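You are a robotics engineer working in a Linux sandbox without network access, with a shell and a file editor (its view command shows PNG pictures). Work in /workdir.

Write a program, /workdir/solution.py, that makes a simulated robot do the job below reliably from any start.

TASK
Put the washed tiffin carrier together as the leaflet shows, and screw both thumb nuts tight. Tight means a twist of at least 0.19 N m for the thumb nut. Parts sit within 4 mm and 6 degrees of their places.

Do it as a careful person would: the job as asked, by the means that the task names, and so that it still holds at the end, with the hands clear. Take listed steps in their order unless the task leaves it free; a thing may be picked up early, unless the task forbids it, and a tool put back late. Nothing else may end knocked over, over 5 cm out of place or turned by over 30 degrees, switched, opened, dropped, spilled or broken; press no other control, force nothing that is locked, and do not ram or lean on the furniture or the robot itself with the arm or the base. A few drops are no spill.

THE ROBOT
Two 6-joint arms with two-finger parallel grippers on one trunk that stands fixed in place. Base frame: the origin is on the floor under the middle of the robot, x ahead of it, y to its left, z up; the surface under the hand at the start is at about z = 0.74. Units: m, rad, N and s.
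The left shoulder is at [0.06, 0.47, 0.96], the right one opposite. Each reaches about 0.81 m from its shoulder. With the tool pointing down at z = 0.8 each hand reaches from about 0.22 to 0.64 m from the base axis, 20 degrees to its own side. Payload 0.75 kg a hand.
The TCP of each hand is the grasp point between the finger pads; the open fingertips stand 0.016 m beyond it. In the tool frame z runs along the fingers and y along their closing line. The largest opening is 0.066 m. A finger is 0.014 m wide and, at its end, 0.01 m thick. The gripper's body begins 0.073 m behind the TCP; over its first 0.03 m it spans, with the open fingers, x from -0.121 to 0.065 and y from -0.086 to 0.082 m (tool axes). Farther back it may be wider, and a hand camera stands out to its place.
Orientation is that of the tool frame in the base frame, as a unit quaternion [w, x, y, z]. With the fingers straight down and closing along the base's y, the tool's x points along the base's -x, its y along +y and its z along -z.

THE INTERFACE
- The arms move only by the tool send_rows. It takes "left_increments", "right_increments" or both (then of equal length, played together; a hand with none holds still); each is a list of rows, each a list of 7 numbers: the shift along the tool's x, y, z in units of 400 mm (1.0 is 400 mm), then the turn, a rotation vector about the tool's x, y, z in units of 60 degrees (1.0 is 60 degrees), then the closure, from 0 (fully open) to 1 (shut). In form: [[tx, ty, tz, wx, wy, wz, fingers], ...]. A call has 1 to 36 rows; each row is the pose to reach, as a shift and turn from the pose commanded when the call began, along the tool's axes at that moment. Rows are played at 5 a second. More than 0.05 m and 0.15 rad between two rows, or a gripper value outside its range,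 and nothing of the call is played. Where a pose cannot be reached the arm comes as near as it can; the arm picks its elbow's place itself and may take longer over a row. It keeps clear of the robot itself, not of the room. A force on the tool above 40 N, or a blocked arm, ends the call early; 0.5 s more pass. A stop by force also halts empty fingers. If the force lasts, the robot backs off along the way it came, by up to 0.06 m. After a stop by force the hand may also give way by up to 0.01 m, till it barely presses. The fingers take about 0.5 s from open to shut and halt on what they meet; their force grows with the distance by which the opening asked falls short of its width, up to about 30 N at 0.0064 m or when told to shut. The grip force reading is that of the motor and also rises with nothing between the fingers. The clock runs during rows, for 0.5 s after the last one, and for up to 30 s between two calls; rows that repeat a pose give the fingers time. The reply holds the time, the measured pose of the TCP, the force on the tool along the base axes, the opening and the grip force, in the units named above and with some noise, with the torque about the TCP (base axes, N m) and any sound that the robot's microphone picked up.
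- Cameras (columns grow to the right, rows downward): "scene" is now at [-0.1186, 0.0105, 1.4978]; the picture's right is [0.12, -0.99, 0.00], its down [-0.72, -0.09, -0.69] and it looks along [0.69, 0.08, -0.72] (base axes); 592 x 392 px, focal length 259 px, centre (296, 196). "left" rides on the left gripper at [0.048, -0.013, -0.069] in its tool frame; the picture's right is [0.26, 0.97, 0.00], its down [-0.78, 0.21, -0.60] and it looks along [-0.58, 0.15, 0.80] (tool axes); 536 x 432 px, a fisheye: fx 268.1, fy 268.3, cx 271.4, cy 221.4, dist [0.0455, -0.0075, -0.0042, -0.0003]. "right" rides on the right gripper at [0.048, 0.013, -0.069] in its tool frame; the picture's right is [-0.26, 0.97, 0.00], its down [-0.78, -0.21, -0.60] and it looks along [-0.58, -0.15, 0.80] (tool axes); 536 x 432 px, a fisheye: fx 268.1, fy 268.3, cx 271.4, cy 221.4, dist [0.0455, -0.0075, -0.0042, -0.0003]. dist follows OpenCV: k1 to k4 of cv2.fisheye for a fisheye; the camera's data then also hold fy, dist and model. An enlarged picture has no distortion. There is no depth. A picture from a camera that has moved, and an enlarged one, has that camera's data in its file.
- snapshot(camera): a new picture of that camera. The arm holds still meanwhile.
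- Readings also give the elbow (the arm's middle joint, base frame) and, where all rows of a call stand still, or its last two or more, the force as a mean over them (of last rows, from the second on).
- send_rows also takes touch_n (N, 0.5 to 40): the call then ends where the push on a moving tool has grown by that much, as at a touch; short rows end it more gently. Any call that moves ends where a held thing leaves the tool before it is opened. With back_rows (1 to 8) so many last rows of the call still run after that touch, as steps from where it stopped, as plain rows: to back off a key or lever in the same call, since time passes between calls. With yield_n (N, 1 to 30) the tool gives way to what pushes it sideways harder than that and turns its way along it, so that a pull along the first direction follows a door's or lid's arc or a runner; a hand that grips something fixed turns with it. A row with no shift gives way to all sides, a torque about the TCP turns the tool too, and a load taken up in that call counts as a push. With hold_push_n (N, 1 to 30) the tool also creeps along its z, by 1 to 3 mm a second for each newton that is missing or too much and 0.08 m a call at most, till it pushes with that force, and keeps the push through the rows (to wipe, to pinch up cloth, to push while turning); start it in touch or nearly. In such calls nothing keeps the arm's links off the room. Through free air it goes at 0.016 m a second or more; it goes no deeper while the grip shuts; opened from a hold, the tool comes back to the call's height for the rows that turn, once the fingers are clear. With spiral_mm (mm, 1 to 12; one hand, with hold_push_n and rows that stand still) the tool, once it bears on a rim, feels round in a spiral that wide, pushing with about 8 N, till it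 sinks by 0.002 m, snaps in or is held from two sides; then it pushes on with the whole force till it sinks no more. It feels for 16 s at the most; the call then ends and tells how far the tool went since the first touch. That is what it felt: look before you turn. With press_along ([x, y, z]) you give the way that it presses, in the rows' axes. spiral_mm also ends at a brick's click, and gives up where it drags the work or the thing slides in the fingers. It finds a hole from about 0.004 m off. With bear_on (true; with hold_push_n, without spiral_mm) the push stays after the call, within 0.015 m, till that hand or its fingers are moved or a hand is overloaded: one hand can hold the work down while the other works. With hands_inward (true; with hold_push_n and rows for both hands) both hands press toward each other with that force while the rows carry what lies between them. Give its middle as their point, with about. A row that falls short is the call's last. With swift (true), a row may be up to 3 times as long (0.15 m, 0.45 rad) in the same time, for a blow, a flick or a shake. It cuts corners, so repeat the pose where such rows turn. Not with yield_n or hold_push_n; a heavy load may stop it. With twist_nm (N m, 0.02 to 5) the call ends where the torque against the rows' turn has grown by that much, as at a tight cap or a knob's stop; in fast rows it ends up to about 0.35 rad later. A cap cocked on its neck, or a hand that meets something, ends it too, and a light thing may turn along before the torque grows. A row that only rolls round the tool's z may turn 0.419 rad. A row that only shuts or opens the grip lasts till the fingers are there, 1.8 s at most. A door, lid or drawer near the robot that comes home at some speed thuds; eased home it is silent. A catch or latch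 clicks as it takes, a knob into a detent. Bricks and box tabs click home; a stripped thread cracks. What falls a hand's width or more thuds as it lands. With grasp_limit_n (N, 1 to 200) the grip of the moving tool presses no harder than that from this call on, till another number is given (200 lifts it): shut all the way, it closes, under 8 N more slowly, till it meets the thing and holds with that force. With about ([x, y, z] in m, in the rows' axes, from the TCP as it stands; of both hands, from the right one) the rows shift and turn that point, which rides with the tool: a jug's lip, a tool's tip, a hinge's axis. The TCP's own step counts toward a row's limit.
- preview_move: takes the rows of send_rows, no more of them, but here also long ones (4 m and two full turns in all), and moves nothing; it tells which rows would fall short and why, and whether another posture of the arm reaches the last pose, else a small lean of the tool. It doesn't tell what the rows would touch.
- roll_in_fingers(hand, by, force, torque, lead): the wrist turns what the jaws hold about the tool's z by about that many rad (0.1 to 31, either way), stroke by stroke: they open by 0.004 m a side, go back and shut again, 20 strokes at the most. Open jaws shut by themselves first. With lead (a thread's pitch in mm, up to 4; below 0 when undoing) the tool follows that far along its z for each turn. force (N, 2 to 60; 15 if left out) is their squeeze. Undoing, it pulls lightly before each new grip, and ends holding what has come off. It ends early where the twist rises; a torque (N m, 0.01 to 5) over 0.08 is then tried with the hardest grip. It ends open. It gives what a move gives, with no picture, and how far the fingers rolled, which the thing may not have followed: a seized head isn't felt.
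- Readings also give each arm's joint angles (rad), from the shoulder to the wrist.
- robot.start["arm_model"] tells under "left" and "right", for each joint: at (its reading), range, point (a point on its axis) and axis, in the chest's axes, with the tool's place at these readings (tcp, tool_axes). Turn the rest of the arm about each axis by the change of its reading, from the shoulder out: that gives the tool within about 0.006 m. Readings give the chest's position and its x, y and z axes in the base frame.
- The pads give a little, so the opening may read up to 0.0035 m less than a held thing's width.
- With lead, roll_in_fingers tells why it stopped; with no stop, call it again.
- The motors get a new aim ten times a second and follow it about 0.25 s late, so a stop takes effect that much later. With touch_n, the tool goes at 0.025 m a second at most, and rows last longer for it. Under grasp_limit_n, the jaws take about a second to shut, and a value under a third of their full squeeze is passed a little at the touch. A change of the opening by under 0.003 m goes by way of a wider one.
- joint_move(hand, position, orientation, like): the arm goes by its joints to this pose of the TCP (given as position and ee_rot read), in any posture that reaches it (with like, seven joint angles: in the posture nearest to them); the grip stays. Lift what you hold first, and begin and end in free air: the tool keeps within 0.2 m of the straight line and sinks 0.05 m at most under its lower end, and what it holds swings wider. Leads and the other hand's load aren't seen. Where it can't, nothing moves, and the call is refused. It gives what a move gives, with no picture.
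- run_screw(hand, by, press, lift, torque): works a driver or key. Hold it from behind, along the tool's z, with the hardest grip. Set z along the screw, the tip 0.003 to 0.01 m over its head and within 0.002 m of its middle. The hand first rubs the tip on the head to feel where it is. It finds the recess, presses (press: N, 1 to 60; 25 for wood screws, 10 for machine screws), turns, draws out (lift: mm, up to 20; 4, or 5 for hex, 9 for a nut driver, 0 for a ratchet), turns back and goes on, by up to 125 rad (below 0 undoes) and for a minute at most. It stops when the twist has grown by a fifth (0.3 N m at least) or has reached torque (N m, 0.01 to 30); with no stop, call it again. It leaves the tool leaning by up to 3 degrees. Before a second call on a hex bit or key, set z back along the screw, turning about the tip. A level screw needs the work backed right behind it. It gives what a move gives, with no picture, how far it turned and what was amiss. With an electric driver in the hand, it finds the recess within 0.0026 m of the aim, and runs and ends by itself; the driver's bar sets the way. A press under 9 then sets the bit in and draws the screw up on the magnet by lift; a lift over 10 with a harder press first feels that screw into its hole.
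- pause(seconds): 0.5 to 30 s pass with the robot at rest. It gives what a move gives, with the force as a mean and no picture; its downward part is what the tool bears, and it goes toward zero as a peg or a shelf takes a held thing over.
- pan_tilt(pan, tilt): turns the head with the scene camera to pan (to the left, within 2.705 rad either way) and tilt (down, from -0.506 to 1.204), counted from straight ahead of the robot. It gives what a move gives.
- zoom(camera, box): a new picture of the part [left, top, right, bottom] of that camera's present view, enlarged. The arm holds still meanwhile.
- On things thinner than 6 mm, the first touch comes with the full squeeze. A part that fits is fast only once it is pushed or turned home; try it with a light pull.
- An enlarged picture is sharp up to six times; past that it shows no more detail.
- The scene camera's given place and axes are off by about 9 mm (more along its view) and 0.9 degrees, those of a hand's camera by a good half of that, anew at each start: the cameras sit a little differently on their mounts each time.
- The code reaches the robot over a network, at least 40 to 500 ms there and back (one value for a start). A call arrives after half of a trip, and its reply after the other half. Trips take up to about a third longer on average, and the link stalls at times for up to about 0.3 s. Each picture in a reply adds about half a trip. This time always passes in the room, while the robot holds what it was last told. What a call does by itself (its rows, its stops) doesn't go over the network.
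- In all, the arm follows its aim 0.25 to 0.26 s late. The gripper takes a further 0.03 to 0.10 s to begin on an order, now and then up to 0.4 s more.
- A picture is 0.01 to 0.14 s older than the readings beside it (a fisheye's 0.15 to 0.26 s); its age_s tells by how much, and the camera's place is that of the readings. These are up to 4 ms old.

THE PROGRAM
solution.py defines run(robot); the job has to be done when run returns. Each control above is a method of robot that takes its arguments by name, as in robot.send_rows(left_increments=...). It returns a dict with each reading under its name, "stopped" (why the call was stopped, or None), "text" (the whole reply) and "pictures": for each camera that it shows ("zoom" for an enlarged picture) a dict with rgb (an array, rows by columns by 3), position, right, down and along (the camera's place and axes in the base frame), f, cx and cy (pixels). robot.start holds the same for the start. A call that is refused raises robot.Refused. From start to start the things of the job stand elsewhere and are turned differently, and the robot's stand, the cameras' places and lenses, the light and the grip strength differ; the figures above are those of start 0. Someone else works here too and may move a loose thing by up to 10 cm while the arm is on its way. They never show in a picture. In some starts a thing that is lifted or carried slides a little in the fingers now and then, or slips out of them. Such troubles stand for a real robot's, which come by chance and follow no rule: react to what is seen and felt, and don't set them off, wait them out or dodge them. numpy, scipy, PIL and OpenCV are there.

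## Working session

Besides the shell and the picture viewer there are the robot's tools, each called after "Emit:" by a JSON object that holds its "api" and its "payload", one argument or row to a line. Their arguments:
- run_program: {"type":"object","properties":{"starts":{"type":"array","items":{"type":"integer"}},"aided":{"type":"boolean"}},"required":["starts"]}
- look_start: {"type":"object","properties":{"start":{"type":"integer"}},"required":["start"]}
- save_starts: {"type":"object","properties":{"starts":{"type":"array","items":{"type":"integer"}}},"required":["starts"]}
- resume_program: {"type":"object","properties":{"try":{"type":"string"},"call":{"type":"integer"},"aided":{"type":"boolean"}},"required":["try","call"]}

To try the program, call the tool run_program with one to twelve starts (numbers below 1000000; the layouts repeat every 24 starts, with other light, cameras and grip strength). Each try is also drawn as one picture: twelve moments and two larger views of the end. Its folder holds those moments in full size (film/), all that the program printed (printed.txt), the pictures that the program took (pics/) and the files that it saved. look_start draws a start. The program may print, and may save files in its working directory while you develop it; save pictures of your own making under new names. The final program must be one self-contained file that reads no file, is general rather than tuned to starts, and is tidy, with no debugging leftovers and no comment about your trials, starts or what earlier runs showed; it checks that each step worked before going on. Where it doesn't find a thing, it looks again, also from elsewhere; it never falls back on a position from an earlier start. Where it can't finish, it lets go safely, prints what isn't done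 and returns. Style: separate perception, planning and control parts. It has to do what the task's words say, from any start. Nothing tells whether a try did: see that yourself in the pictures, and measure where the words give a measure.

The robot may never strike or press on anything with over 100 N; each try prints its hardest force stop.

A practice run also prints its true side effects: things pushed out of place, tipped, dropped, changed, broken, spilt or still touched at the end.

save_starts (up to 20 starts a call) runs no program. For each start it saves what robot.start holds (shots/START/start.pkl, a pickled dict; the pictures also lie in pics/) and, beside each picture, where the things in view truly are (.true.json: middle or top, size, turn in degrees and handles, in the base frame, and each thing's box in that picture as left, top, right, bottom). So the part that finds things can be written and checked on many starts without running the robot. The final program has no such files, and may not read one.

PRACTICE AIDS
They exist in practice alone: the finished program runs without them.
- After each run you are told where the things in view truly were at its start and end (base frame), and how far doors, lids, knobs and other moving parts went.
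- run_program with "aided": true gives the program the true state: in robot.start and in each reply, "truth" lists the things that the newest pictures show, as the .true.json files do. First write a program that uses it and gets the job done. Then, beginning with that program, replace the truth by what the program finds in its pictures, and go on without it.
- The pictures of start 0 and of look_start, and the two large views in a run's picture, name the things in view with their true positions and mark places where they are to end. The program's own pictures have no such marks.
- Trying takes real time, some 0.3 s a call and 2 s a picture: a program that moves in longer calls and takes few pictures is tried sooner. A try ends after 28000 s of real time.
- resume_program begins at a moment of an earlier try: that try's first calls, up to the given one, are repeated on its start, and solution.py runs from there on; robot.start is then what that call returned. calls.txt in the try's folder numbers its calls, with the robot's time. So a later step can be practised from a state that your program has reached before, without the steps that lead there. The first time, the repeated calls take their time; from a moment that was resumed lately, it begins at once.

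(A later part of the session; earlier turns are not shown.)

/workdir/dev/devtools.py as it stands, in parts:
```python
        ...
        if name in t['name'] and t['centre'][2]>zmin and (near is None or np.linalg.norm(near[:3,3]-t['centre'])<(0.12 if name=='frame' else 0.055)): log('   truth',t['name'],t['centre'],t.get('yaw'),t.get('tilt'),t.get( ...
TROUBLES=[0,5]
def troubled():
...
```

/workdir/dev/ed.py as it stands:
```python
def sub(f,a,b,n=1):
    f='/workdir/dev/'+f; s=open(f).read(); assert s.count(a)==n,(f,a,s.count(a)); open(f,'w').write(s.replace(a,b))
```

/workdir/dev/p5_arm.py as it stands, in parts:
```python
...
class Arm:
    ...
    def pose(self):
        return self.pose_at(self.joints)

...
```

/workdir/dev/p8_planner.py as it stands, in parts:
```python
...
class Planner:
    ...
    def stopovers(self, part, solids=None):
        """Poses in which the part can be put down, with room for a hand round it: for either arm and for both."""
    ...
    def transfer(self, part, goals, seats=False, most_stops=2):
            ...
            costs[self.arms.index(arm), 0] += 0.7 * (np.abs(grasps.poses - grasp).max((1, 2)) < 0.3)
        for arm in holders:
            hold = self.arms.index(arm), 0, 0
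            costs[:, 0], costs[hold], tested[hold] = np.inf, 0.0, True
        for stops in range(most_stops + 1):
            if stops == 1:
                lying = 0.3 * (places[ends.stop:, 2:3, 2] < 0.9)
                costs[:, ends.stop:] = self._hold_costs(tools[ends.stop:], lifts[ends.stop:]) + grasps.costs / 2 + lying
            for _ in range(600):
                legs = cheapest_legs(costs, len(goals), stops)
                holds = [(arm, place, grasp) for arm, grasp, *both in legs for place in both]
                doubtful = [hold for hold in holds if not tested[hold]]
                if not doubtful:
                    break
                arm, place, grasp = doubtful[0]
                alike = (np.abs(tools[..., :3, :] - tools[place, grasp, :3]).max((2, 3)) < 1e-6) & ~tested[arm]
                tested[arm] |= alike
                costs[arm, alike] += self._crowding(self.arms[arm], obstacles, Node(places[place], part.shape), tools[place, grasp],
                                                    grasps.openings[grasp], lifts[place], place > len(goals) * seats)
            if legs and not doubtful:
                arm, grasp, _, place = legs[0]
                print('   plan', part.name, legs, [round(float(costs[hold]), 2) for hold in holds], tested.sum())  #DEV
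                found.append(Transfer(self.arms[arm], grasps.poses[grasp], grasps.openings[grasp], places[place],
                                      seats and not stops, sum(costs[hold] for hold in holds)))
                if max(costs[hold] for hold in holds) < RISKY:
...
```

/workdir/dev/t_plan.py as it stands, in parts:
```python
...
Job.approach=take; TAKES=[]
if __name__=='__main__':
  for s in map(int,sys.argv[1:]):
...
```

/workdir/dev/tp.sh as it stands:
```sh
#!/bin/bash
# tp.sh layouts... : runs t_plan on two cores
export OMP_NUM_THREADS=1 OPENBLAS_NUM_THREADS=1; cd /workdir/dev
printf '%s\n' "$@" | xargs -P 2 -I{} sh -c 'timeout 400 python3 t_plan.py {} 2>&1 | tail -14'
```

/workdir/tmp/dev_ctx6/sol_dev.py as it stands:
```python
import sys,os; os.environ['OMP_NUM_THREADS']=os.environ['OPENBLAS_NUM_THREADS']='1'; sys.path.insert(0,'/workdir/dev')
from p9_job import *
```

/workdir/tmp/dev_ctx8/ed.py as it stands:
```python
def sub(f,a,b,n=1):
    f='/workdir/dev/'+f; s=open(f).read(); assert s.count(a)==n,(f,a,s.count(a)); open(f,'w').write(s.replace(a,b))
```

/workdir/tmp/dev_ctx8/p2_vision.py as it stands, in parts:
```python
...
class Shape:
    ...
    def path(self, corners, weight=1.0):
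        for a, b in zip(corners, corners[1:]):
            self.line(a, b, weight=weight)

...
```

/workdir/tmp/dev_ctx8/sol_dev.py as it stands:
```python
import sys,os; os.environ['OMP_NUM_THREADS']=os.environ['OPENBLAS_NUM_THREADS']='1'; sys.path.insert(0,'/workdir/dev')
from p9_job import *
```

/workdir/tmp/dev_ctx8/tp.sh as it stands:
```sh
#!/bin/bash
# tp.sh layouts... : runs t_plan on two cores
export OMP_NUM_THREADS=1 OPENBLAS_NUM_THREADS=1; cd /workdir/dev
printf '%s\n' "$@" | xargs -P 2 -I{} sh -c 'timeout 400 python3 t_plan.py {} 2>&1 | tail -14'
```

```bash
cd /workdir/dev; python - <<'E'
from ed import sub
sub('p8_planner.py','''                alike = (np.abs(tools[..., :3, :] - tools[place, grasp, :3]).max((2, 3)) < 1e-6) & ~tested[arm]
''','''                alike = np.abs(tools[..., :3, :] - tools[place, grasp, :3]).max((2, 3)) < 1e-6
                alike &= ~tested[arm] & np.isfinite(costs[arm])
''')
E
./tp.sh 23 47 71 15 39 63 19 43 14 38 11 35 2 26 50 74 | cut -c1-200
```

```text
47 ok 42s rows 3261 [ 0.35 -0.02] -2 Nr:1.3 Nl:0.4 Hr:5.4 Hl:2.4 Fr:0.3 tr:0.1 tl:0.2 tl:0.5 lr:0.1 hl:0.2 nr:0.4 nl:0.2
23 ok 56s rows 3331 [ 0.37 -0.01] 0 Nr:1.4 Nl:0.3 Hr:5.4 Hr:2.7 Hr:0.6 Fr:0.3 tr:0.1 tl:0.3 tl:0.5 lr:0.1 hr:0.2 nr:0.2 nl:0.3
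71 ok 43s rows 3237 [ 0.37 -0.01] 0 Nr:1.4 Nl:0.3 Hr:5.3 Hl:2.5 Fr:0.3 tr:0.1 tl:0.2 tl:0.6 lr:0.1 hl:0.3 nr:0.5 nl:0.2
15 ok 39s rows 3310 [ 0.36 -0.01] -3 Nr:2.9 Nl:0.5 Hr:4.4 Hr:1.7 Fr:0.3 tr:0.1 tl:0.1 tl:0.1 lr:0.1 hr:0.2 nl:0.2 nr:0.4
tin [ 0.54 -0.36  0.75] axis [0. 0. 1.] reachable [  0 213]
  left clear 0 []
  right clear 213 [(102, 0.0, 0.0, 0), (101, 0.0, 0.0, 0), (75, 0.03, 0.0, 0), (76, 0.03, 0.0, 0), (127, 0.03, 0.0, 0), (128, 0.03, 0.0, 0)]
stopovers [[0.27, 0.03], [0.41, 0.13], [0.53, -0.33], [0.35, 0.03], [0.43, 0.07], [0.29, -0.23], [0.41, 0.01], [0.49, 0.05], [0.47, -0.01]]
39 FAIL no hand can bring the handle to its place (9 undone) 46s rows 397 [ 0.37 -0.11] 76 Nr:1.4 Nl:0.4 Hr:5.4
tin [ 0.551 -0.343  0.75 ] axis [0. 0. 1.] reachable [  0 215]
  left clear 0 []
  right clear 215 [(102, 0.0, 0.0, 0), (101, 0.0, 0.0, 0), (75, 0.03, 0.0, 0), (76, 0.03, 0.0, 0), (127, 0.03, 0.0, 0), (128, 0.03, 0.0, 0)]
stopovers [[0.29, 0.05], [0.41, 0.15], [0.29, -0.21], [0.35, 0.03], [0.43, 0.09], [0.51, -0.31], [0.43, 0.03], [0.49, 0.05], [0.51, -0.01]]
63 FAIL no hand can bring the handle to its place (9 undone) 45s rows 402 [ 0.38 -0.1 ] 77 Nr:4.2 Nl:1.2 Hr:5.7
19 ok 30s rows 3169 [ 0.38 -0.01] 0 Nr:0.4 Hl:4.8 Hl:0.7 Fl:0.4 tr:0.1 tl:0.1 tl:0.2 lr:0.1 hl:0.3 nl:0.5 nr:0.2
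43 ok 28s rows 3148 [ 0.38 -0.01] -1 Nr:0.4 Fl:0.4 Hl:2.1 tr:0.1 tl:0.1 tl:0.2 lr:0.1 hl:0.3 nl:0.4 nr:0.2
14 ok 37s rows 2979 [ 0.38 -0.  ] -3 Nl:0.4 Nr:0.3 Fr:0.4 tr:0.3 tl:0.1 tl:0.1 lr:0.1 hl:1.2 nl:0.6 nr:0.3
38 ok 32s rows 3016 [0.39 0.01] -2 Nl:0.4 Nr:0.4 Fr:0.4 tr:0.4 tl:0.1 tl:0.1 lr:0.1 hl:1.1 nl:0.2 nr:0.3
11 ok 33s rows 3133 [ 0.36 -0.02] -1 Nr:2.9 Nr:5.2 Nl:2.6 Fr:0.3 tr:0.1 tl:0.2 tl:0.1 lr:0.1 hr:0.2 nr:0.2 nl:0.4
35 ok 34s rows 3191 [ 0.35 -0.01] 0 Nr:2.5 Nr:5.5 Nl:3.2 Fr:0.3 tr:0.1 tl:0.1 tl:0.1 lr:0.1 hr:0.2 nr:0.2 nl:0.5
2 ok 46s rows 3014 [0.36 0.02] -1 Nl:4.0 Nr:1.3 Fl:0.3 tr:0.2 tl:0.0 tl:0.0 lr:0.2 hl:0.4 nl:1.4 nr:0.5
26 ok 47s rows 3062 [0.33 0.01] 0 Nl:3.3 Nr:0.7 Fl:0.3 tr:0.2 tl:0.0 tl:0.0 lr:0.2 hl:0.3 nl:1.3 nr:0.3
74 ok 41s rows 3056 [0.36 0.02] -1 Nl:3.4 Nr:1.2 Fl:0.3 tr:0.2 tl:0.0 tl:0.0 lr:0.2 hl:0.3 nl:1.4 nr:0.5
50 ok 49s rows 3028 [0.37 0.01] -2 Nl:3.4 Nr:0.8 Fl:0.3 tr:0.1 tl:0.1 tl:0.0 lr:0.2 hl:0.4 nl:1.3 nr:0.5
```

```bash
cd /workdir/dev; tail -5 /workdir/tmp/plan39.txt | cut -c1-200; tail -4 /workdir/tmp/plan63.txt | cut -c1-200;  grep -A8 "plan handle.*), (" /workdir/tmp/plan15.txt | head -12 | cut -c1-200
```

```text
   plan handle [(1, 120, 0, 71), (1, 173, 71, 139), (0, 15, 139, 3)] [1.06, 1.02, 1.02, 1.57, 0.41, 0.34] 508
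   plan handle [(1, 120, 0, 94), (0, 173, 94, 14)] [1.06, 1.4, 1.08, 5.96] 232
   plan handle [(1, 120, 0, 71), (1, 173, 71, 139), (0, 15, 139, 3)] [1.06, 1.02, 1.02, 1.57, 0.41, 0.34] 508
   plan handle [(1, 0, 0, 94), (0, 174, 94, 14)] [0.0, 1.12, 1.08, 5.96] 166
   plan handle [(1, 0, 0, 71), (1, 174, 71, 139), (0, 16, 139, 3)] [0.0, 0.71, 1.02, 1.57, 0.41, 0.34] 422
   plan handle [(1, 165, 0, 145), (0, 105, 145, 19)] [1.24, 1.27, 1.34, 6.18] 185
   plan handle [(1, 120, 0, 69), (1, 173, 69, 155), (0, 18, 155, 8)] [1.08, 1.02, 1.02, 1.74, 0.44, 0.4] 468
   plan handle [(1, 0, 0, 145), (0, 106, 145, 19)] [0.0, 1.16, 1.34, 6.18] 122
   plan handle [(1, 0, 0, 69), (1, 174, 69, 155), (0, 19, 155, 8)] [0.0, 0.71, 1.02, 1.74, 0.44, 0.4] 545
   plan handle [(1, 120, 0, 120), (1, 173, 120, 19)] [1.06, 1.02, 1.02, 1.32] 115
   plan handle [(1, 120, 0, 120), (1, 173, 120, 19)] [1.06, 1.02, 1.02, 1.32] 115
   plan handle [(1, 0, 0, 120), (1, 174, 120, 19)] [0.0, 0.71, 1.02, 1.32] 77
   plan handle [(1, 173, 0, 19)] [0.42, 1.32] 15
   plan handle [(1, 0, 0, 19)] [0.0, 1.01] 7
   plan frame [(1, 22, 0, 1)] [0.02, 0.3] 12
   plan frame [(1, 22, 0, 1)] [0.02, 0.3] 12
   plan frame [(1, 0, 0, 1)] [0.0, 0.3] 2
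   plan nut [(0, 104, 0, 1)] [0.01, 0.22] 65
   plan nut [(1, 74, 0, 15)] [0.19, 0.19] 77
   plan nut [(1, 167, 0, 8)] [0.07, 10.12] 632
```

```bash
cd /workdir/dev; cat > /tmp/t39.py <<'E'
import sys; sys.path.insert(0,'/workdir/dev')
import t_plan; from t_plan import *
import p8_planner
_t=Planner.transfer; _c=p8_planner.cheapest_legs; N=[0,0,0]
def cl(c,g,s): N[s]+=1; return _c(c,g,s)
p8_planner.cheapest_legs=cl
def tr(self,part,goals,seats=False,most_stops=2):
    N[:]=0,0,0
    try: return _t(self,part,goals,seats,most_stops)
    finally:
        if most_stops and part.kind is HANDLE: print('TR',part.pose.round(3)[:3].tolist(),len(goals),N,self.stopovers(part)[::18,:2,3].round(2).tolist(),file=sys.stderr)
Planner.transfer=tr
sys.argv=['x',sys.argv[1]]; src=open('/workdir/dev/t_plan.py').read(); exec(src[src.index("if __name__"):])
E
python /tmp/t39.py 39 2>&1 | cut -c1-330
```

```text
Traceback (most recent call last):
  File "/tmp/t39.py", line 13, in <module>
    sys.argv=['x',sys.argv[1]]; src=open('/workdir/dev/t_plan.py').read(); exec(src[src.index("if __name__"):])
                                                                           ~~~~^^^^^^^^^^^^^^^^^^^^^^^^^^^^^^^^
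  File "<string>", line 13, in <module>
  File "/workdir/dev/p9_job.py", line 432, in assemble
    self.place_frame()
    ~~~~~~~~~~~~~~~~^^
  File "/workdir/dev/p9_job.py", line 240, in place_frame
    self.make_room(station)
    ~~~~~~~~~~~~~~^^^^^^^^^
  File "/workdir/dev/p9_job.py", line 252, in make_room
    self.planner.share_rods()
    ~~~~~~~~~~~~~~~~~~~~~~~^^
  File "/workdir/dev/p8_planner.py", line 262, in share_rods
    for nut, rod in zip(nuts, min(rods, rods[::-1], key=lambda order: sum(map(cost, nuts, order)))):
                              ~~~^^^^^^^^^^^^^^^^^^^^^^^^^^^^^^^^^^^^^^^^^^^^^^^^^^^^^^^^^^^^^^^^^
  File "/workdir/dev/p8_planner.py", line 262, in <lambda>
    for nut, rod in zip(nuts, min(rods, rods[::-1], key=lambda order: sum(map(cost, nuts, order)))):
                                                                      ~~~^^^^^^^^^^^^^^^^^^^^^^^^
  File "/workdir/dev/p8_planner.py", line 260, in cost
    return min(self.seating_cost(nut), 4 + tilt_of(nut.pose) + norm((self.scene.frame.pose @ rod - nut.pose)[:2, 3]))
               ~~~~~~~~~~~~~~~~~^^^^^
  File "/workdir/dev/p8_planner.py", line 249, in seating_cost
    transfer = self.try_transfer(part, seat_poses(self.scene, part), seats=True, most_stops=0)
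  File "/workdir/dev/p8_planner.py", line 282, in try_transfer
    return self.transfer(*arguments, **options)
           ~~~~~~~~~~~~~^^^^^^^^^^^^^^^^^^^^^^^
  File "/tmp/t39.py", line 8, in tr
    N[:]=0,0,0
    ~^^^
ValueError: could not broadcast input array from shape (3,) into shape (4,4)
```

```bash
cd /workdir/dev; sed -i 's/N=\[0,0,0\]/CNT=[0,0,0]/; s/N\[s\]+=1/CNT[s]+=1/; s/N\[:\]=0,0,0/CNT[:]=0,0,0/; s/len(goals),N,/len(goals),CNT,/' /tmp/t39.py; python /tmp/t39.py 39 2>&1 | cut -c1-330
```

```text
TR [[0.012, -0.0, 1.0, 0.597], [1.0, 0.0, -0.012, -0.127], [-0.0, 1.0, 0.0, 0.752]] 27 [1, 209, 245] [[0.27, 0.03], [0.31, 0.37], [0.41, -0.27], [0.35, 0.03], [0.41, 0.13], [0.29, -0.23], [0.43, 0.05], [0.49, 0.03], [0.35, -0.25]]
TR [[0.012, -0.0, 1.0, 0.597], [1.0, 0.0, -0.012, -0.127], [-0.0, 1.0, 0.0, 0.752]] 27 [1, 209, 245] [[0.27, 0.03], [0.31, 0.37], [0.41, -0.27], [0.35, 0.03], [0.41, 0.13], [0.29, -0.23], [0.43, 0.05], [0.49, 0.03], [0.35, -0.25]]
TR [[0.012, 0.0, 1.0, 0.597], [1.0, 0.0, -0.012, -0.127], [-0.0, 1.0, -0.0, 0.792]] 27 [1, 142, 225] [[0.27, 0.03], [0.31, 0.37], [0.41, -0.27], [0.35, 0.03], [0.41, 0.13], [0.29, -0.23], [0.43, 0.05], [0.49, 0.03], [0.35, -0.25]]
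TR [[0.866, -0.0, 0.5, 0.395], [0.5, 0.0, -0.866, -0.244], [0.0, 1.0, 0.0, 0.763]] 27 [31, 600, 600] [[0.27, 0.03], [0.31, 0.37], [0.41, -0.27], [0.35, 0.03], [0.41, 0.13], [0.29, -0.23], [0.43, 0.05], [0.49, 0.03], [0.35, -0.25]]
tin [ 0.54 -0.36  0.75] axis [0. 0. 1.] reachable [  0 213]
  left clear 0 []
  right clear 213 [(102, 0.0, 0.0, 0), (101, 0.0, 0.0, 0), (75, 0.03, 0.0, 0), (76, 0.03, 0.0, 0), (127, 0.03, 0.0, 0), (128, 0.03, 0.0, 0)]
stopovers [[0.27, 0.03], [0.41, 0.13], [0.53, -0.33], [0.35, 0.03], [0.43, 0.07], [0.29, -0.23], [0.41, 0.01], [0.49, 0.05], [0.47, -0.01]]
39 FAIL no hand can bring the handle to its place (9 undone) 44s rows 397 [ 0.37 -0.11] 76 Nr:1.4 Nl:0.4 Hr:5.4
```

```bash
cd /workdir/dev; python - <<'E'
from ed import sub
sub('p8_planner.py','for _ in range(600):','for _ in range(600 if found else 3000):')
E
python /tmp/t39.py 39 2>&1 | cut -c1-130 | tail -7;  ./tp.sh 63 87 | cut -c1-200
```

```text
TR [[0.866, -0.0, 0.5, 0.395], [0.5, 0.0, -0.866, -0.244], [0.0, 1.0, 0.0, 0.763]] 27 [31, 875, 0] [[0.27, 0.03], [0.31, 0.37], [0
TR [[0.866, 0.0, 0.5, 0.395], [0.5, 0.0, -0.866, -0.244], [-0.0, 1.0, -0.0, 0.803]] 27 [11, 106, 0] [[0.27, 0.03], [0.31, 0.37], [
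TR [[0.0, -1.0, 0.0, 0.43], [1.0, 0.0, 0.0, 0.05], [0.0, 0.0, 1.0, 0.75]] 27 [52, 0, 0] [[0.27, 0.03], [0.31, 0.37], [0.41, -0.27]
TR [[-0.0, -1.0, 0.0, 0.43], [1.0, -0.0, -0.0, 0.05], [0.0, 0.0, 1.0, 0.79]] 27 [6, 0, 0] [[0.27, 0.03], [0.31, 0.37], [0.41, -0.2
TR [[0.5, -0.866, 0.0, 0.31], [0.866, 0.5, 0.0, 0.37], [0.0, 0.0, 1.0, 0.74]] 2 [3, 0, 0] [[0.27, 0.15], [0.47, 0.21], [0.33, -0.3
TR [[0.5, -0.866, 0.0, 0.31], [0.866, 0.5, -0.0, 0.37], [0.0, 0.0, 1.0, 0.78]] 2 [2, 0, 0] [[0.27, 0.15], [0.47, 0.21], [0.33, -0.
39 ok 59s rows 3445 [ 0.35 -0.01] -4 Nr:1.4 Nl:0.4 Hr:5.4 Hr:2.9 Hl:0.4 Fr:0.3 tr:0.1 tl:0.1 tl:0.1 lr:0.1 hl:0.2 nl:0.2 nr:0.4
87 ok 39s rows 3313 [0.37 0.  ] -2 Nr:1.5 Nl:0.4 Hr:4.1 Hr:1.5 Fr:0.3 tr:0.1 tl:0.1 tl:0.1 lr:0.1 hr:0.3 nl:0.2 nr:0.3
63 ok 54s rows 3411 [0.37 0.  ] -3 Nr:4.2 Nl:1.2 Hr:5.7 Hr:3.0 Hl:0.5 Fr:0.3 tr:0.1 tl:0.1 tl:0.2 lr:0.1 hl:0.2 nl:0.2 nr:0.4
```

```bash
cd /workdir; sed -i 's/TROUBLES=\[0,5\]/TROUBLES=[0,7]/' dev/devtools.py; cp dev/sol_dev.py solution.py
```

```text
(no output)
```

Emit:
{"api": "run_program", "payload": {
  "starts": [75,76,77,80,81,82,84,86,88,89,90,95],
  "aided": true
}}

```text
start 75: the program ran to its end; ended at 1939 s after 1026 calls; force stops 0; side effects: none; picture: runs/032_start75/film.png
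truly, at the start (base frame, m): carrier frame middle [0.423, 0.004, 0.841], turned -89.0 degrees; food tin middle [0.553, -0.311, 0.777], turned -38.0 degrees; food tin middle [0.322, 0.197, 0.777], turned -75.0 degrees; food tin middle [0.551, 0.254, 0.777], turned 91.0 degrees; tin lid middle [0.353, -0.25, 0.766], turned 70.0 degrees; carrying handle middle [0.579, 0.048, 0.786], turned -81.0 degrees; thumb nut middle [0.328, -0.109, 0.758], turned 78.0 degrees; thumb nut middle [0.525, -0.03, 0.758], turned -171.0 degrees; brown draining board middle [0.443, 0.005, 0.745], turned -89.0 degrees
truly, at the end (base frame, m): carrier frame middle [0.377, -0.018, 0.841], turned -94.0 degrees; food tin middle [0.377, -0.018, 0.783], turned -94.0 degrees; food tin middle [0.378, -0.018, 0.833], turned 86.0 degrees; food tin middle [0.378, -0.018, 0.883], turned 86.0 degrees; tin lid middle [0.379, -0.016, 0.921], turned 9.0 degrees; carrying handle middle [0.376, -0.018, 0.951], turned -94.0 degrees; thumb nut middle [0.371, -0.092, 0.928], turned 147.0 degrees; thumb nut middle [0.382, 0.055, 0.928], turned 28.0 degrees; brown draining board middle [0.443, 0.005, 0.745], turned -89.0 degrees; tiffin carrier leaflet middle [0.767, 0.048, 0.873], turned -90.0 degrees
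   likely tin [(0.8, 0), (0.77, 0), (0.48, 1)]
  tin sweep 0.00 fit 0.80 [0.526 0.27  0.75 ] 1
  tin sweep 0.00 fit 0.81 [0.331 0.271 0.75 ] 1
   likely lid [(0.86, 1)]
  lid sweep 0.00 fit 0.86 [ 0.337 -0.238  0.75 ] 1
   likely handle [(0.8, 90), (0.84, 1), (0.78, 90), (0.68, 90)]
  handle sweep 0.00 fit 0.84 [0.558 0.063 0.75 ] 1
   likely nut [(0.85, 0), (0.84, 0), (0.39, 51), (0.42, 44)]
  nut sweep 0.00 fit 0.84 [0.429 0.393 0.74 ] 0
  nut sweep 0.00 fit 0.82 [ 0.25  -0.151  0.75 ] 0
   plan tin [(0, 130, 0, 2)] [0.06, 0.08] 6
   plan tin [(0, 0, 0, 2)] [0.0, 0.03] 2
   watch 478 1.53 [-0.26 -0.15  0.05]
   plan tin [(0, 118, 0, 1)] [0.04, 0.04] 3
   plan tin [(0, 0, 0, 1)] [0.0, 0.02] 2
   watch 486 1.5 [-0.22 -0.13  0.09]
   plan lid [(1, 25, 0, 3)] [0.03, 0.1] 13
   plan lid [(1, 0, 0, 3)] [0.0, 0.06] 2
   watch 486 1.53 [-0.22  0.13  0.09]
   plan handle [(0, 46, 0, 2)] [0.81, 0.22] 3
Trouble: the left arm was stopped: stopped in row 9 (left hand): the held thing left the tool; the commanded pose is now the measured one
   likely handle [(0.81, 90), (0.82, 1), (0.79, 90), (0.67, 90)]
  handle sweep 0.00 fit 0.84 [0.558 0.064 0.75 ] 1
   likely nut [(0.85, 0), (0.84, 0)]
  nut sweep 0.00 fit 0.84 [0.429 0.393 0.74 ] 0
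  nut sweep 0.00 fit 0.82 [ 0.25  -0.151  0.75 ] 0
   plan handle [(0, 47, 0, 2)] [0.84, 0.2] 3
Trouble: the left arm was stopped: stopped in row 9 (left hand): the held thing left the tool; the commanded pose is now the measured one
   likely handle [(0.82, 90), (0.81, 90), (0.84, 1), (0.8, 1)]
  handle sweep 0.00 fit 0.84 [0.558 0.059 0.75 ] 1
   likely nut [(0.84, 0), (0.84, 0), (0.28, 44)]
  nut sweep 0.00 fit 0.84 [0.429 0.393 0.74 ] 0
  nut sweep 0.00 fit 0.82 [ 0.25  -0.151  0.75 ] 0
   plan handle [(0, 46, 0, 2)] [1.59, 0.22] 4
   plan handle [(0, 0, 0, 2)] [0.0, 0.12] 2
   watch 486 1.5 [-0.22 -0.13  0.09]
   plan nut [(0, 74, 0, 15)] [0.0, 0.24] 64
   plan nut [(1, 104, 0, 1)] [0.0, 0.29] 84
   plan nut [(0, 74, 0, 15)] [0.0, 0.24] 64
   plan nut [(0, 0, 0, 15)] [0.0, 0.31] 3
   watch 454 1.7 [-0.22 -0.19  0.11]
   watch 454 1.71 [-0.22 -0.19  0.11]
   plan nut [(1, 45, 0, 17)] [0.0, 0.3] 84
   plan nut [(1, 45, 0, 17)] [0.0, 0.3] 84
   plan nut [(1, 0, 0, 17)] [0.0, 0.54] 10
   watch 454 1.71 [-0.22  0.19  0.11]
   watch 454 1.72 [-0.22  0.19  0.11]
   watch 454 1.76 [-0.22 -0.19  0.11]
Trouble: the left arm was stopped: stopped in row 2 (left hand): the held thing left the tool; the commanded pose is now the measured one

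start 76: the program ran to its end; ended at 1641 s after 801 calls; force stops 0; side effects: none; picture: runs/032_start76/film.png
truly, at the start (base frame, m): carrier frame middle [0.487, -0.124, 0.841], turned -89.0 degrees; food tin middle [0.627, -0.388, 0.777], turned 77.0 degrees; food tin middle [0.399, 0.178, 0.777], turned -23.0 degrees; food tin middle [0.594, 0.098, 0.777], turned -84.0 degrees; tin lid middle [0.447, -0.412, 0.766], turned -121.0 degrees; carrying handle middle [0.607, -0.098, 0.786], turned 89.0 degrees; thumb nut middle [0.328, -0.131, 0.758], turned -168.0 degrees; thumb nut middle [0.315, 0.02, 0.752], turned 177.0 degrees; brown draining board middle [0.507, -0.124, 0.745], turned -89.0 degrees
truly, at the end (base frame, m): carrier frame middle [0.419, 0.002, 0.841], turned -111.0 degrees; food tin middle [0.418, 0.001, 0.784], turned 69.0 degrees; food tin middle [0.419, 0.001, 0.834], turned 69.0 degrees; food tin middle [0.418, 0.001, 0.884], turned -111.0 degrees; tin lid middle [0.416, 0.001, 0.921], turned -20.0 degrees; carrying handle middle [0.417, 0.002, 0.951], turned 69.0 degrees; thumb nut middle [0.392, -0.067, 0.927], turned -67.0 degrees; thumb nut middle [0.445, 0.071, 0.928], turned 37.0 degrees; brown draining board middle [0.507, -0.124, 0.745], turned -89.0 degrees; tiffin carrier leaflet middle [0.832, -0.103, 0.873], turned -92.0 degrees
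85, 0), (0.8, 88), (0.71, 86), (0.59, 1)]
  handle sweep 0.00 fit 0.84 [ 0.595 -0.092  0.751] 0
   likely nut [(0.85, 0), (0.84, 43), (0.57, 54), (0.54, 45)]
  nut sweep 0.00 fit 0.84 [ 0.316 -0.129  0.75 ] 0
  nut sweep 0.00 fit 0.84 [0.308 0.023 0.745] 47
votes 1112 1
   station [0.379 0.018] [-0.096  0.138  0.     0.     0.     0.   ] 1.3
   plan nut [(1, 46, 0, 6)] [0.05, 0.41] 50
   plan nut [(0, 70, 0, 7)] [1.27, 1.33] 579
   plan nut [(1, 46, 0, 6)] [0.05, 0.41] 50
   plan nut [(0, 14, 0, 19)] [0.04, 0.22] 63
   plan nut [(0, 68, 0, 1)] [6.11, 1.71] 631
   plan nut [(0, 74, 0, 15)] [0.0, 0.22] 64
   plan nut [(0, 11, 0, 7)] [0.53, 0.66] 173
   plan nut [(0, 45, 0, 5)] [0.01, 0.22] 62
   plan nut [(0, 11, 0, 12)] [0.24, 0.52] 305
   plan nut [(0, 11, 0, 12)] [0.24, 0.52] 305
   plan nut [(0, 0, 0, 11)] [0.0, 0.4] 26
   plan handle [(1, 36, 0, 2)] [0.66, 0.28] 3
   plan frame [(1, 3, 0, 1)] [0.04, 0.34] 12
   plan frame [(1, 3, 0, 1)] [0.04, 0.34] 12
   plan frame [(1, 0, 0, 1)] [0.0, 0.32] 2
   plan nut [(1, 46, 0, 6)] [0.12, 0.41] 84
   plan nut [(0, 104, 0, 13)] [0.03, 0.25] 62
   plan nut [(0, 70, 0, 7)] [1.35, 1.33] 602
   plan nut [(1, 46, 0, 6)] [0.12, 0.41] 84
   plan nut [(0, 104, 0, 13)] [0.03, 0.25] 62
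   plan handle [(1, 36, 0, 2)] [0.65, 0.28] 3
   plan tin [(1, 105, 0, 2)] [0.09, 0.14] 6
   plan tin [(1, 0, 0, 2)] [0.0, 0.13] 2
   watch 474 1.47 [-0.23  0.13  0.05]
   plan tin [(0, 103, 0, 2)] [0.05, 0.14] 9
   plan tin [(0, 0, 0, 2)] [0.0, 0.06] 2
   watch 478 1.46 [-0.26 -0.15  0.05]
   plan tin [(0, 123, 0, 1)] [0.55, 0.17] 3
   plan tin [(0, 0, 0, 1)] [0.0, 0.07] 2
   watch 478 1.46 [-0.26 -0.15  0.05]
   plan lid [(1, 8, 0, 15)] [0.14, 0.14] 13
   plan lid [(1, 0, 0, 15)] [0.0, 0.07] 2
   watch 486 1.54 [-0.22  0.13  0.09]
   plan handle [(1, 36, 0, 2)] [0.66, 0.28] 3
   plan handle [(1, 0, 0, 2)] [0.0, 0.13] 2
   watch 486 1.54 [-0.22  0.13  0.09]
   plan nut [(1, 46, 0, 5)] [0.14, 0.42] 109
   plan nut [(0, 104, 0, 13)] [0.03, 0.26] 74
   plan nut [(0, 70, 0, 7)] [1.34, 1.34] 626
   plan nut [(1, 46, 0, 5)] [0.14, 0.42] 109
   plan nut [(1, 0, 0, 5)] [0.0, 0.4] 5
   watch 442 1.8 [-0.23  0.2   0.05]
   watch 454 1.82 [-0.22  0.19  0.11]
   plan nut [(0, 104, 0, 13)] [0.03, 0.45] 98
   plan nut [(0, 104, 0, 13)] [0.03, 0.45] 98
   plan nut [(0, 0, 0, 13)] [0.0, 0.52] 6
   watch 442 1.71 [-0.23 -0.2   0.05]
   watch 454 1.74 [-0.22 -0.19  0.11]
   watch 454 1.8 [-0.22  0.19  0.11]
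Trouble: the carrier or its nut is not where it was

start 77: the program ran to its end; ended at 1424 s after 715 calls; force stops 0; side effects: none; picture: runs/032_start77/film.png
truly, at the start (base frame, m): carrier frame middle [0.438, -0.077, 0.841], turned -90.0 degrees; food tin middle [0.62, -0.331, 0.777], turned 85.0 degrees; food tin middle [0.33, 0.192, 0.777], turned -53.0 degrees; food tin middle [0.566, 0.137, 0.777], turned 52.0 degrees; tin lid middle [0.336, -0.309, 0.766], turned -136.0 degrees; carrying handle middle [0.604, -0.097, 0.786], turned 64.0 degrees; thumb nut middle [0.256, -0.13, 0.748], turned -15.0 degrees; thumb nut middle [0.362, 0.056, 0.758], turned -158.0 degrees; brown draining board middle [0.458, -0.077, 0.745], turned -90.0 degrees
truly, at the end (base frame, m): carrier frame middle [0.366, -0.005, 0.841], turned -103.0 degrees; food tin middle [0.366, -0.006, 0.783], turned 78.0 degrees; food tin middle [0.366, -0.006, 0.833], turned 77.0 degrees; food tin middle [0.366, -0.005, 0.883], turned 77.0 degrees; tin lid middle [0.367, -0.004, 0.921], turned 125.0 degrees; carrying handle middle [0.365, -0.005, 0.951], turned 77.0 degrees; thumb nut middle [0.35, -0.077, 0.927], turned -47.0 degrees; thumb nut middle [0.382, 0.067, 0.928], turned 33.0 degrees; brown draining board middle [0.458, -0.077, 0.745], turned -90.0 degrees
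0.75 ] 2
   likely frame [(0.85, 1)]
  frame sweep 0.00 fit 0.85 [ 0.442 -0.074  0.751] 0
   likely handle [(0.84, 0), (0.74, 90), (0.73, 90), (0.63, 89)]
  handle sweep 0.00 fit 0.83 [ 0.609 -0.094  0.75 ] 1
   likely nut [(0.85, 0), (0.78, 0), (0.32, 45), (0.2, 45)]
  nut sweep 0.00 fit 0.85 [0.366 0.06  0.75 ] 0
  nut sweep 0.00 fit 0.81 [ 0.259 -0.126  0.74 ] 0
votes 754 0
   station [0.37  0.001] [-0.072  0.075  0.     0.     0.     0.   ] 0.97
   plan nut [(1, 104, 0, 1)] [0.0, 0.18] 42
   plan nut [(0, 41, 0, 5)] [1.19, 0.66] 89
   plan nut [(0, 14, 0, 19)] [0.12, 0.22] 76
   plan nut [(0, 14, 0, 19)] [0.01, 0.22] 63
   plan nut [(0, 74, 0, 15)] [0.0, 0.22] 65
   plan nut [(0, 15, 0, 25)] [0.14, 0.3] 969
   plan nut [(0, 15, 0, 25)] [0.14, 0.3] 969
   plan nut [(0, 0, 0, 25)] [0.0, 0.3] 31
   plan nut [(1, 104, 0, 1)] [0.0, 0.18] 42
   plan handle [(1, 60, 0, 2)] [0.67, 0.2] 3
   plan frame [(1, 0, 0, 1)] [0.0, 0.3] 12
   plan frame [(1, 0, 0, 1)] [0.0, 0.3] 12
   plan frame [(1, 0, 0, 1)] [0.0, 0.3] 2
   plan nut [(0, 44, 0, 17)] [0.0, 0.18] 39
   plan nut [(1, 104, 0, 1)] [0.0, 0.25] 53
   plan nut [(0, 44, 0, 17)] [0.0, 0.18] 39
   plan nut [(1, 104, 0, 1)] [0.0, 0.25] 53
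   plan handle [(1, 60, 0, 2)] [0.65, 0.19] 3
   plan tin [(1, 105, 0, 2)] [0.11, 0.06] 3
   plan tin [(1, 0, 0, 2)] [0.0, 0.13] 2
   watch 474 1.33 [-0.23  0.13  0.05]
   plan tin [(0, 103, 0, 2)] [0.04, 0.04] 3
   plan tin [(0, 0, 0, 2)] [0.0, 0.02] 2
   watch 482 1.43 [-0.19 -0.11  0.08]
   plan tin [(0, 130, 0, 2)] [0.36, 0.07] 3
   plan tin [(0, 0, 0, 2)] [0.0, 0.03] 2
   watch 474 1.45 [-0.23 -0.13  0.05]
   plan lid [(1, 47, 0, 1)] [0.03, 0.04] 13
   plan lid [(1, 0, 0, 1)] [0.0, 0.02] 2
   watch 474 1.37 [-0.23  0.13  0.05]
   plan handle [(1, 60, 0, 2)] [0.69, 0.2] 3
   plan handle [(1, 0, 0, 2)] [0.0, 0.11] 2
   watch 474 1.34 [-0.23  0.13  0.05]
   plan nut [(0, 74, 0, 15)] [0.0, 0.32] 101
   plan nut [(1, 104, 0, 1)] [0.03, 0.25] 66
   plan nut [(0, 74, 0, 15)] [0.0, 0.32] 101
   plan nut [(0, 0, 0, 15)] [0.0, 0.35] 5
   watch 450 1.65 [-0.19 -0.16  0.09]
   watch 490 1.66 [-0.25 -0.15  0.11]
   plan nut [(1, 104, 0, 2)] [0.0, 0.26] 65
   plan nut [(1, 104, 0, 2)] [0.0, 0.26] 65
   plan nut [(1, 0, 0, 1)] [0.0, 0.45] 8
   watch 438 1.52 [-0.2   0.17  0.05]
   watch 450 1.54 [-0.19  0.16  0.09]
   watch 454 1.78 [-0.22 -0.19  0.11]
Trouble: the left arm was stopped: stopped in row 2 (left hand): the held thing left the tool; the commanded pose is now the measured one

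start 80: the program crashed; ended at 1607 s after 740 calls; force stops 0; side effects: tiffin nut0 is still touched; tiffin nut1 is still touched; picture: runs/032_start80/film.png
truly, at the start (base frame, m): carrier frame middle [0.432, 0.003, 0.841], turned 89.0 degrees; food tin middle [0.598, -0.248, 0.777], turned 108.0 degrees; food tin middle [0.353, 0.261, 0.777], turned 93.0 degrees; food tin middle [0.588, 0.239, 0.777], turned 109.0 degrees; tin lid middle [0.406, -0.293, 0.766], turned -140.0 degrees; carrying handle middle [0.607, -0.012, 0.786], turned -76.0 degrees; thumb nut middle [0.262, 0.001, 0.748], turned 71.0 degrees; thumb nut middle [0.287, -0.265, 0.758], turned -110.0 degrees; brown draining board middle [0.459, -0.044, 0.745], turned -89.0 degrees
truly, at the end (base frame, m): carrier frame middle [0.379, 0.008, 0.841], turned 70.0 degrees; food tin middle [0.379, 0.008, 0.784], turned 71.0 degrees; food tin middle [0.378, 0.008, 0.834], turned -110.0 degrees; food tin middle [0.378, 0.008, 0.884], turned 70.0 degrees; tin lid middle [0.377, 0.008, 0.921], turned -39.0 degrees; carrying handle middle [0.38, 0.01, 0.951], turned -110.0 degrees; thumb nut middle [0.404, 0.079, 0.927], turned 62.0 degrees; thumb nut middle [0.354, -0.06, 0.928], turned 73.0 degrees; brown draining board middle [0.459, -0.044, 0.745], turned -89.0 degrees
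, 0, 0, 2)] [0.0, 0.07] 2
   watch 474 1.45 [-0.23  0.13  0.05]
   plan tin [(0, 104, 0, 1)] [0.04, 0.04] 3
   plan tin [(0, 0, 0, 1)] [0.0, 0.02] 2
   watch 478 1.52 [-0.26 -0.15  0.05]
   plan tin [(0, 119, 0, 2)] [0.1, 0.04] 3
   plan tin [(0, 0, 0, 2)] [0.0, 0.02] 2
   watch 478 1.52 [-0.26 -0.15  0.05]
   plan lid [(1, 25, 0, 15)] [0.03, 0.13] 13
   likely lid [(0.86, 1)]
  lid sweep 0.00 fit 0.86 [ 0.451 -0.281  0.751] 1
   plan lid [(1, 26, 0, 3)] [0.03, 0.13] 13
   plan lid [(1, 0, 0, 3)] [0.0, 0.12] 2
   watch 486 1.49 [-0.22  0.13  0.09]
   plan handle [(1, 40, 0, 1)] [1.27, 0.57] 3
   plan handle [(1, 0, 0, 1)] [0.0, 0.25] 2
   watch 478 1.5 [-0.26  0.15  0.05]
   plan nut [(1, 74, 0, 15)] [0.11, 0.24] 76
   plan nut [(0, 135, 0, 11)] [0.0, 0.25] 86
   plan nut [(1, 74, 0, 15)] [0.11, 0.24] 76
   plan nut [(1, 0, 0, 15)] [0.0, 0.34] 4
   watch 454 1.68 [-0.22  0.19  0.11]
   watch 454 1.69 [-0.22  0.19  0.11]
   plan nut [(0, 196, 0, 21)] [1.12, 2.4] 547
   plan nut [(0, 135, 0, 11)] [0.0, 0.23] 86
   plan nut [(0, 135, 0, 11)] [0.0, 0.23] 86
   plan nut [(0, 0, 0, 11)] [0.0, 0.4] 5
   watch 442 1.75 [-0.23 -0.2   0.05]
   watch 454 1.8 [-0.22 -0.19  0.11]
   watch 454 1.63 [-0.22  0.19  0.11]
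Trouble: the left arm was stopped: stopped in row 2 (left hand): the held thing left the tool; the commanded pose is now the measured one
Trouble: the left arm was stopped: stopped in row 2 (left hand): the held thing left the tool; the commanded pose is now the measured one
Traceback (most recent call last):
  File "/workdir/dev/p9_job.py", line 459, in run
    DEV.probe(globals())  #DEV
    ~~~~~~~~~^^^^^^^^^^^
  File "/workdir/dev/devtools.py", line 96, in probe
    t=S.play([(s,0,0)]*2)-f
      ~~~~~~^^^^^^^^^^^^^
  File "/workdir/dev/p9_job.py", line 37, in play
    self.arm.play(self.start @ pose(np.outer(advances, EZ), rot(np.outer(rolls, EZ))), 1 - openings / WIDEST)
    ~~~~~~~~~~~~~^^^^^^^^^^^^^^^^^^^^^^^^^^^^^^^^^^^^^^^^^^^^^^^^^^^^^^^^^^^^^^^^^^^^^^^^^^^^^^^^^^^^^^^^^^^^
  File "/workdir/dev/p5_arm.py", line 166, in play
    raise Trouble(f"the {self.name} arm was stopped: {hindrance}")
p5_arm.Trouble: the right arm was stopped: stopped in row 2 (right hand): the held thing left the tool; the commanded pose is now the measured one

start 81: the program ran to its end; ended at 1522 s after 673 calls; force stops 0; side effects: none; picture: runs/032_start81/film.png
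truly, at the start (base frame, m): carrier frame middle [0.438, -0.133, 0.841], turned 4.0 degrees; food tin middle [0.559, -0.411, 0.777], turned 41.0 degrees; food tin middle [0.35, 0.13, 0.777], turned -126.0 degrees; food tin middle [0.535, 0.043, 0.777], turned -83.0 degrees; tin lid middle [0.342, -0.426, 0.766], turned -68.0 degrees; carrying handle middle [0.577, -0.176, 0.786], turned -85.0 degrees; thumb nut middle [0.32, -0.264, 0.758], turned -137.0 degrees; thumb nut middle [0.313, -0.196, 0.758], turned 138.0 degrees; brown draining board middle [0.452, -0.18, 0.745], turned -88.0 degrees
truly, at the end (base frame, m): carrier frame middle [0.352, -0.037, 0.841], turned 86.0 degrees; food tin middle [0.352, -0.037, 0.783], turned 85.0 degrees; food tin middle [0.352, -0.038, 0.833], turned -94.0 degrees; food tin middle [0.352, -0.037, 0.883], turned -94.0 degrees; tin lid middle [0.352, -0.037, 0.921], turned 20.0 degrees; carrying handle middle [0.351, -0.036, 0.951], turned -94.0 degrees; thumb nut middle [0.357, 0.037, 0.928], turned 102.0 degrees; thumb nut middle [0.346, -0.111, 0.928], turned 109.0 degrees; brown draining board middle [0.451, -0.18, 0.745], turned -88.0 degrees
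 1.571] 1.12
   plan nut [(1, 42, 0, 5)] [0.05, 1.13] 225
   plan nut [(1, 134, 0, 11)] [0.0, 0.17] 41
   plan nut [(1, 75, 0, 3)] [0.0, 0.17] 37
   plan nut [(1, 47, 0, 17)] [0.05, 1.13] 231
   plan nut [(1, 42, 0, 5)] [0.05, 1.13] 225
   plan nut [(1, 187, 0, 12)] [1.82, 2.34] 295
   plan nut [(0, 165, 0, 9)] [0.07, 0.37] 88
   plan nut [(1, 42, 0, 5)] [0.05, 1.13] 220
   plan nut [(0, 166, 0, 20)] [0.49, 0.42] 128
   plan nut [(0, 165, 0, 9)] [0.01, 0.37] 89
   plan nut [(1, 42, 0, 5)] [0.05, 1.13] 223
   plan nut [(1, 47, 0, 17)] [0.42, 1.13] 247
   plan nut [(0, 104, 0, 1)] [0.0, 0.37] 77
   plan nut [(1, 42, 0, 5)] [0.05, 1.13] 224
   plan nut [(1, 42, 0, 41), (0, 107, 41, 2)] [0.05, 0.37, 0.42, 0.35] 3017
   plan nut [(1, 134, 0, 11)] [0.0, 0.17] 41
   plan handle [(1, 32, 0, 1)] [0.3, 0.1] 3
   plan frame [(1, 22, 0, 1)] [0.0, 0.3] 12
   plan frame [(1, 22, 0, 1)] [0.0, 0.3] 12
   plan frame [(1, 0, 0, 1)] [0.0, 0.3] 2
   plan nut [(1, 42, 0, 5)] [0.05, 1.01] 213
   plan nut [(1, 134, 0, 11)] [0.04, 0.17] 78
   plan nut [(1, 75, 0, 3)] [0.0, 0.17] 49
   plan nut [(1, 47, 0, 17)] [0.05, 1.01] 222
   plan nut [(1, 75, 0, 3)] [0.0, 0.17] 49
   plan nut [(1, 47, 0, 17)] [0.05, 1.01] 222
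   plan handle [(1, 33, 0, 1)] [0.28, 0.1] 3
   plan tin [(1, 101, 0, 1)] [0.01, 0.02] 3
   plan tin [(1, 0, 0, 1)] [0.0, 0.01] 2
   watch 478 1.55 [-0.26  0.15  0.05]
   plan tin [(0, 78, 0, 1)] [0.06, 0.12] 6
   plan tin [(0, 0, 0, 1)] [0.0, 0.09] 2
   watch 511 1.2 [-0.25 -0.09  0.05]
   plan tin [(0, 122, 0, 2)] [0.44, 0.14] 3
   plan tin [(0, 0, 0, 2)] [0.0, 0.07] 2
   watch 511 1.2 [-0.25 -0.09  0.05]
   plan lid [(1, 4, 0, 1)] [0.04, 0.03] 13
   plan lid [(1, 0, 0, 1)] [0.0, 0.02] 2
   watch 478 1.55 [-0.26  0.15  0.05]
   plan handle [(1, 33, 0, 1)] [0.29, 0.1] 3
   plan handle [(1, 0, 0, 1)] [0.0, 0.04] 2
   watch 478 1.55 [-0.26  0.15  0.05]
   plan nut [(1, 42, 0, 5)] [0.05, 1.03] 225
   plan nut [(1, 134, 0, 11)] [0.0, 0.19] 78
   plan nut [(1, 75, 0, 3)] [0.0, 0.19] 62
   plan nut [(1, 47, 0, 17)] [0.05, 1.03] 231
   plan nut [(1, 42, 0, 5)] [0.05, 1.03] 225
   plan nut [(1, 0, 0, 5)] [0.0, 1.0] 7
   watch 511 1.3 [-0.25  0.09  0.05]
   watch 478 1.43 [-0.26 -0.15  0.05]
   plan nut [(1, 134, 0, 11)] [0.0, 0.17] 56
   plan nut [(1, 47, 0, 17)] [0.05, 1.18] 247
   plan nut [(1, 134, 0, 11)] [0.0, 0.17] 56
   plan nut [(1, 0, 0, 11)] [0.0, 0.2] 5
   watch 442 1.64 [-0.23  0.2   0.05]
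   watch 442 1.66 [-0.23  0.2   0.05]
   watch 478 1.49 [-0.26 -0.15  0.05]

start 82: the program ran to its end; ended at 1587 s after 877 calls; force stops 0; side effects: none; picture: runs/032_start82/film.png
truly, at the start (base frame, m): carrier frame middle [0.386, -0.126, 0.841], turned -90.0 degrees; food tin middle [0.525, -0.385, 0.777], turned -7.0 degrees; food tin middle [0.331, 0.178, 0.777], turned 102.0 degrees; food tin middle [0.538, 0.122, 0.777], turned -166.0 degrees; tin lid middle [0.319, -0.389, 0.766], turned -97.0 degrees; carrying handle middle [0.549, -0.104, 0.786], turned -3.0 degrees; thumb nut middle [0.349, -0.278, 0.758], turned 49.0 degrees; thumb nut middle [0.215, -0.277, 0.752], turned 61.0 degrees; brown draining board middle [0.406, -0.126, 0.745], turned -90.0 degrees; tiffin carrier leaflet middle [0.757, -0.002, 0.873], turned -93.0 degrees
truly, at the end (base frame, m): carrier frame middle [0.367, -0.033, 0.841], turned -90.0 degrees; food tin middle [0.368, -0.033, 0.783], turned 90.0 degrees; food tin middle [0.367, -0.033, 0.833], turned -89.0 degrees; food tin middle [0.368, -0.033, 0.883], turned 91.0 degrees; tin lid middle [0.369, -0.032, 0.921], turned -155.0 degrees; carrying handle middle [0.367, -0.033, 0.951], turned 90.0 degrees; thumb nut middle [0.367, 0.041, 0.927], turned 55.0 degrees; thumb nut middle [0.367, -0.107, 0.927], turned -150.0 degrees; brown draining board middle [0.406, -0.126, 0.745], turned -90.0 degrees; tiffin carrier leaflet middle [0.757, -0.002, 0.873], turned -93.0 degrees
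32] 267
   plan nut [(0, 0, 0, 25)] [0.0, 0.3] 22
   plan nut [(1, 5, 0, 21)] [0.33, 1.34] 46
   plan nut [(1, 45, 0, 17)] [1.08, 0.16] 80
   plan nut [(1, 14, 0, 7)] [0.07, 0.16] 64
   plan nut [(1, 14, 0, 7)] [0.76, 0.16] 84
   plan nut [(1, 14, 0, 7)] [0.0, 0.16] 37
   plan nut [(1, 184, 0, 8)] [1.83, 1.09] 470
   plan nut [(1, 75, 0, 15)] [0.0, 0.16] 39
   plan nut [(1, 5, 0, 122), (1, 13, 122, 1)] [0.33, 0.94, 0.73, 0.35] 1972
   plan handle [(1, 58, 0, 2)] [0.28, 0.2] 4
   plan tin [(1, 101, 0, 2)] [0.02, 0.03] 3
   plan tin [(1, 0, 0, 2)] [0.0, 0.04] 2
   watch 478 1.49 [-0.26  0.15  0.05]
   plan tin [(0, 78, 0, 2)] [0.06, 0.07] 4
   plan tin [(0, 0, 0, 2)] [0.0, 0.13] 2
Trouble: the left arm was stopped: stopped in row 10 (left hand): the held thing left the tool; the commanded pose is now the measured one
   likely tin [(0.8, 0), (0.8, 0), (0.47, 1), (0.77, 1)]
  tin sweep 0.00 fit 0.82 [0.532 0.127 0.75 ] 0
  tin sweep 0.00 fit 0.82 [0.363 0.169 0.751] 0
   likely lid [(0.86, 1)]
  lid sweep 0.00 fit 0.86 [ 0.306 -0.383  0.75 ] 0
   likely handle [(0.75, 0), (0.34, 90), (0.59, 90), (0.75, 0)]
  handle sweep 0.00 fit 0.65 [ 0.542 -0.1    0.75 ] 1
   likely nut [(0.8, 45), (0.0, 45), (0.53, 44), (0.34, 45)]
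  nut sweep 0.00 fit 0.65 [0.415 0.335 0.746] 44
   plan tin [(0, 118, 0, 1)] [0.09, 0.05] 6
   plan tin [(0, 0, 0, 1)] [0.0, 0.03] 2
   watch 474 1.38 [-0.23 -0.13  0.05]
   plan tin [(0, 136, 0, 1)] [0.24, 0.31] 6
   plan tin [(0, 0, 0, 1)] [0.0, 0.5] 2
   watch 470 1.33 [-0.2  -0.11  0.04]
   plan lid [(1, 46, 0, 3)] [0.03, 0.03] 13
   plan lid [(1, 0, 0, 3)] [0.0, 0.02] 2
   watch 478 1.49 [-0.26  0.15  0.05]
   plan handle [(1, 58, 0, 2)] [0.29, 0.2] 4
   plan handle [(1, 0, 0, 2)] [0.0, 0.1] 2
   watch 478 1.49 [-0.26  0.15  0.05]
   plan nut [(1, 7, 0, 12)] [5.23, 2.37] 218
   plan nut [(0, 164, 0, 9)] [0.01, 0.3] 75
   plan nut [(1, 5, 0, 21)] [0.32, 1.34] 45
   plan nut [(0, 164, 0, 9)] [0.01, 0.3] 75
   plan nut [(0, 0, 0, 9)] [0.0, 0.25] 4
   watch 438 1.61 [-0.2  -0.17  0.05]
   watch 490 1.62 [-0.25 -0.15  0.11]
   plan nut [(1, 7, 0, 12)] [5.23, 2.49] 218
   plan nut [(1, 5, 0, 21)] [0.32, 1.34] 45
   plan nut [(1, 5, 0, 21)] [0.32, 1.34] 45
   plan nut [(1, 0, 0, 20)] [0.0, 0.94] 3
   watch 454 1.71 [-0.22  0.19  0.11]
   watch 454 1.71 [-0.22  0.19  0.11]
   watch 450 1.73 [-0.19 -0.16  0.09]
Trouble: the left arm was stopped: stopped in row 2 (left hand): the held thing left the tool; the commanded pose is now the measured one

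start 84: the program ran to its end; ended at 1410 s after 722 calls; force stops 0; side effects: none; picture: runs/032_start84/film.png
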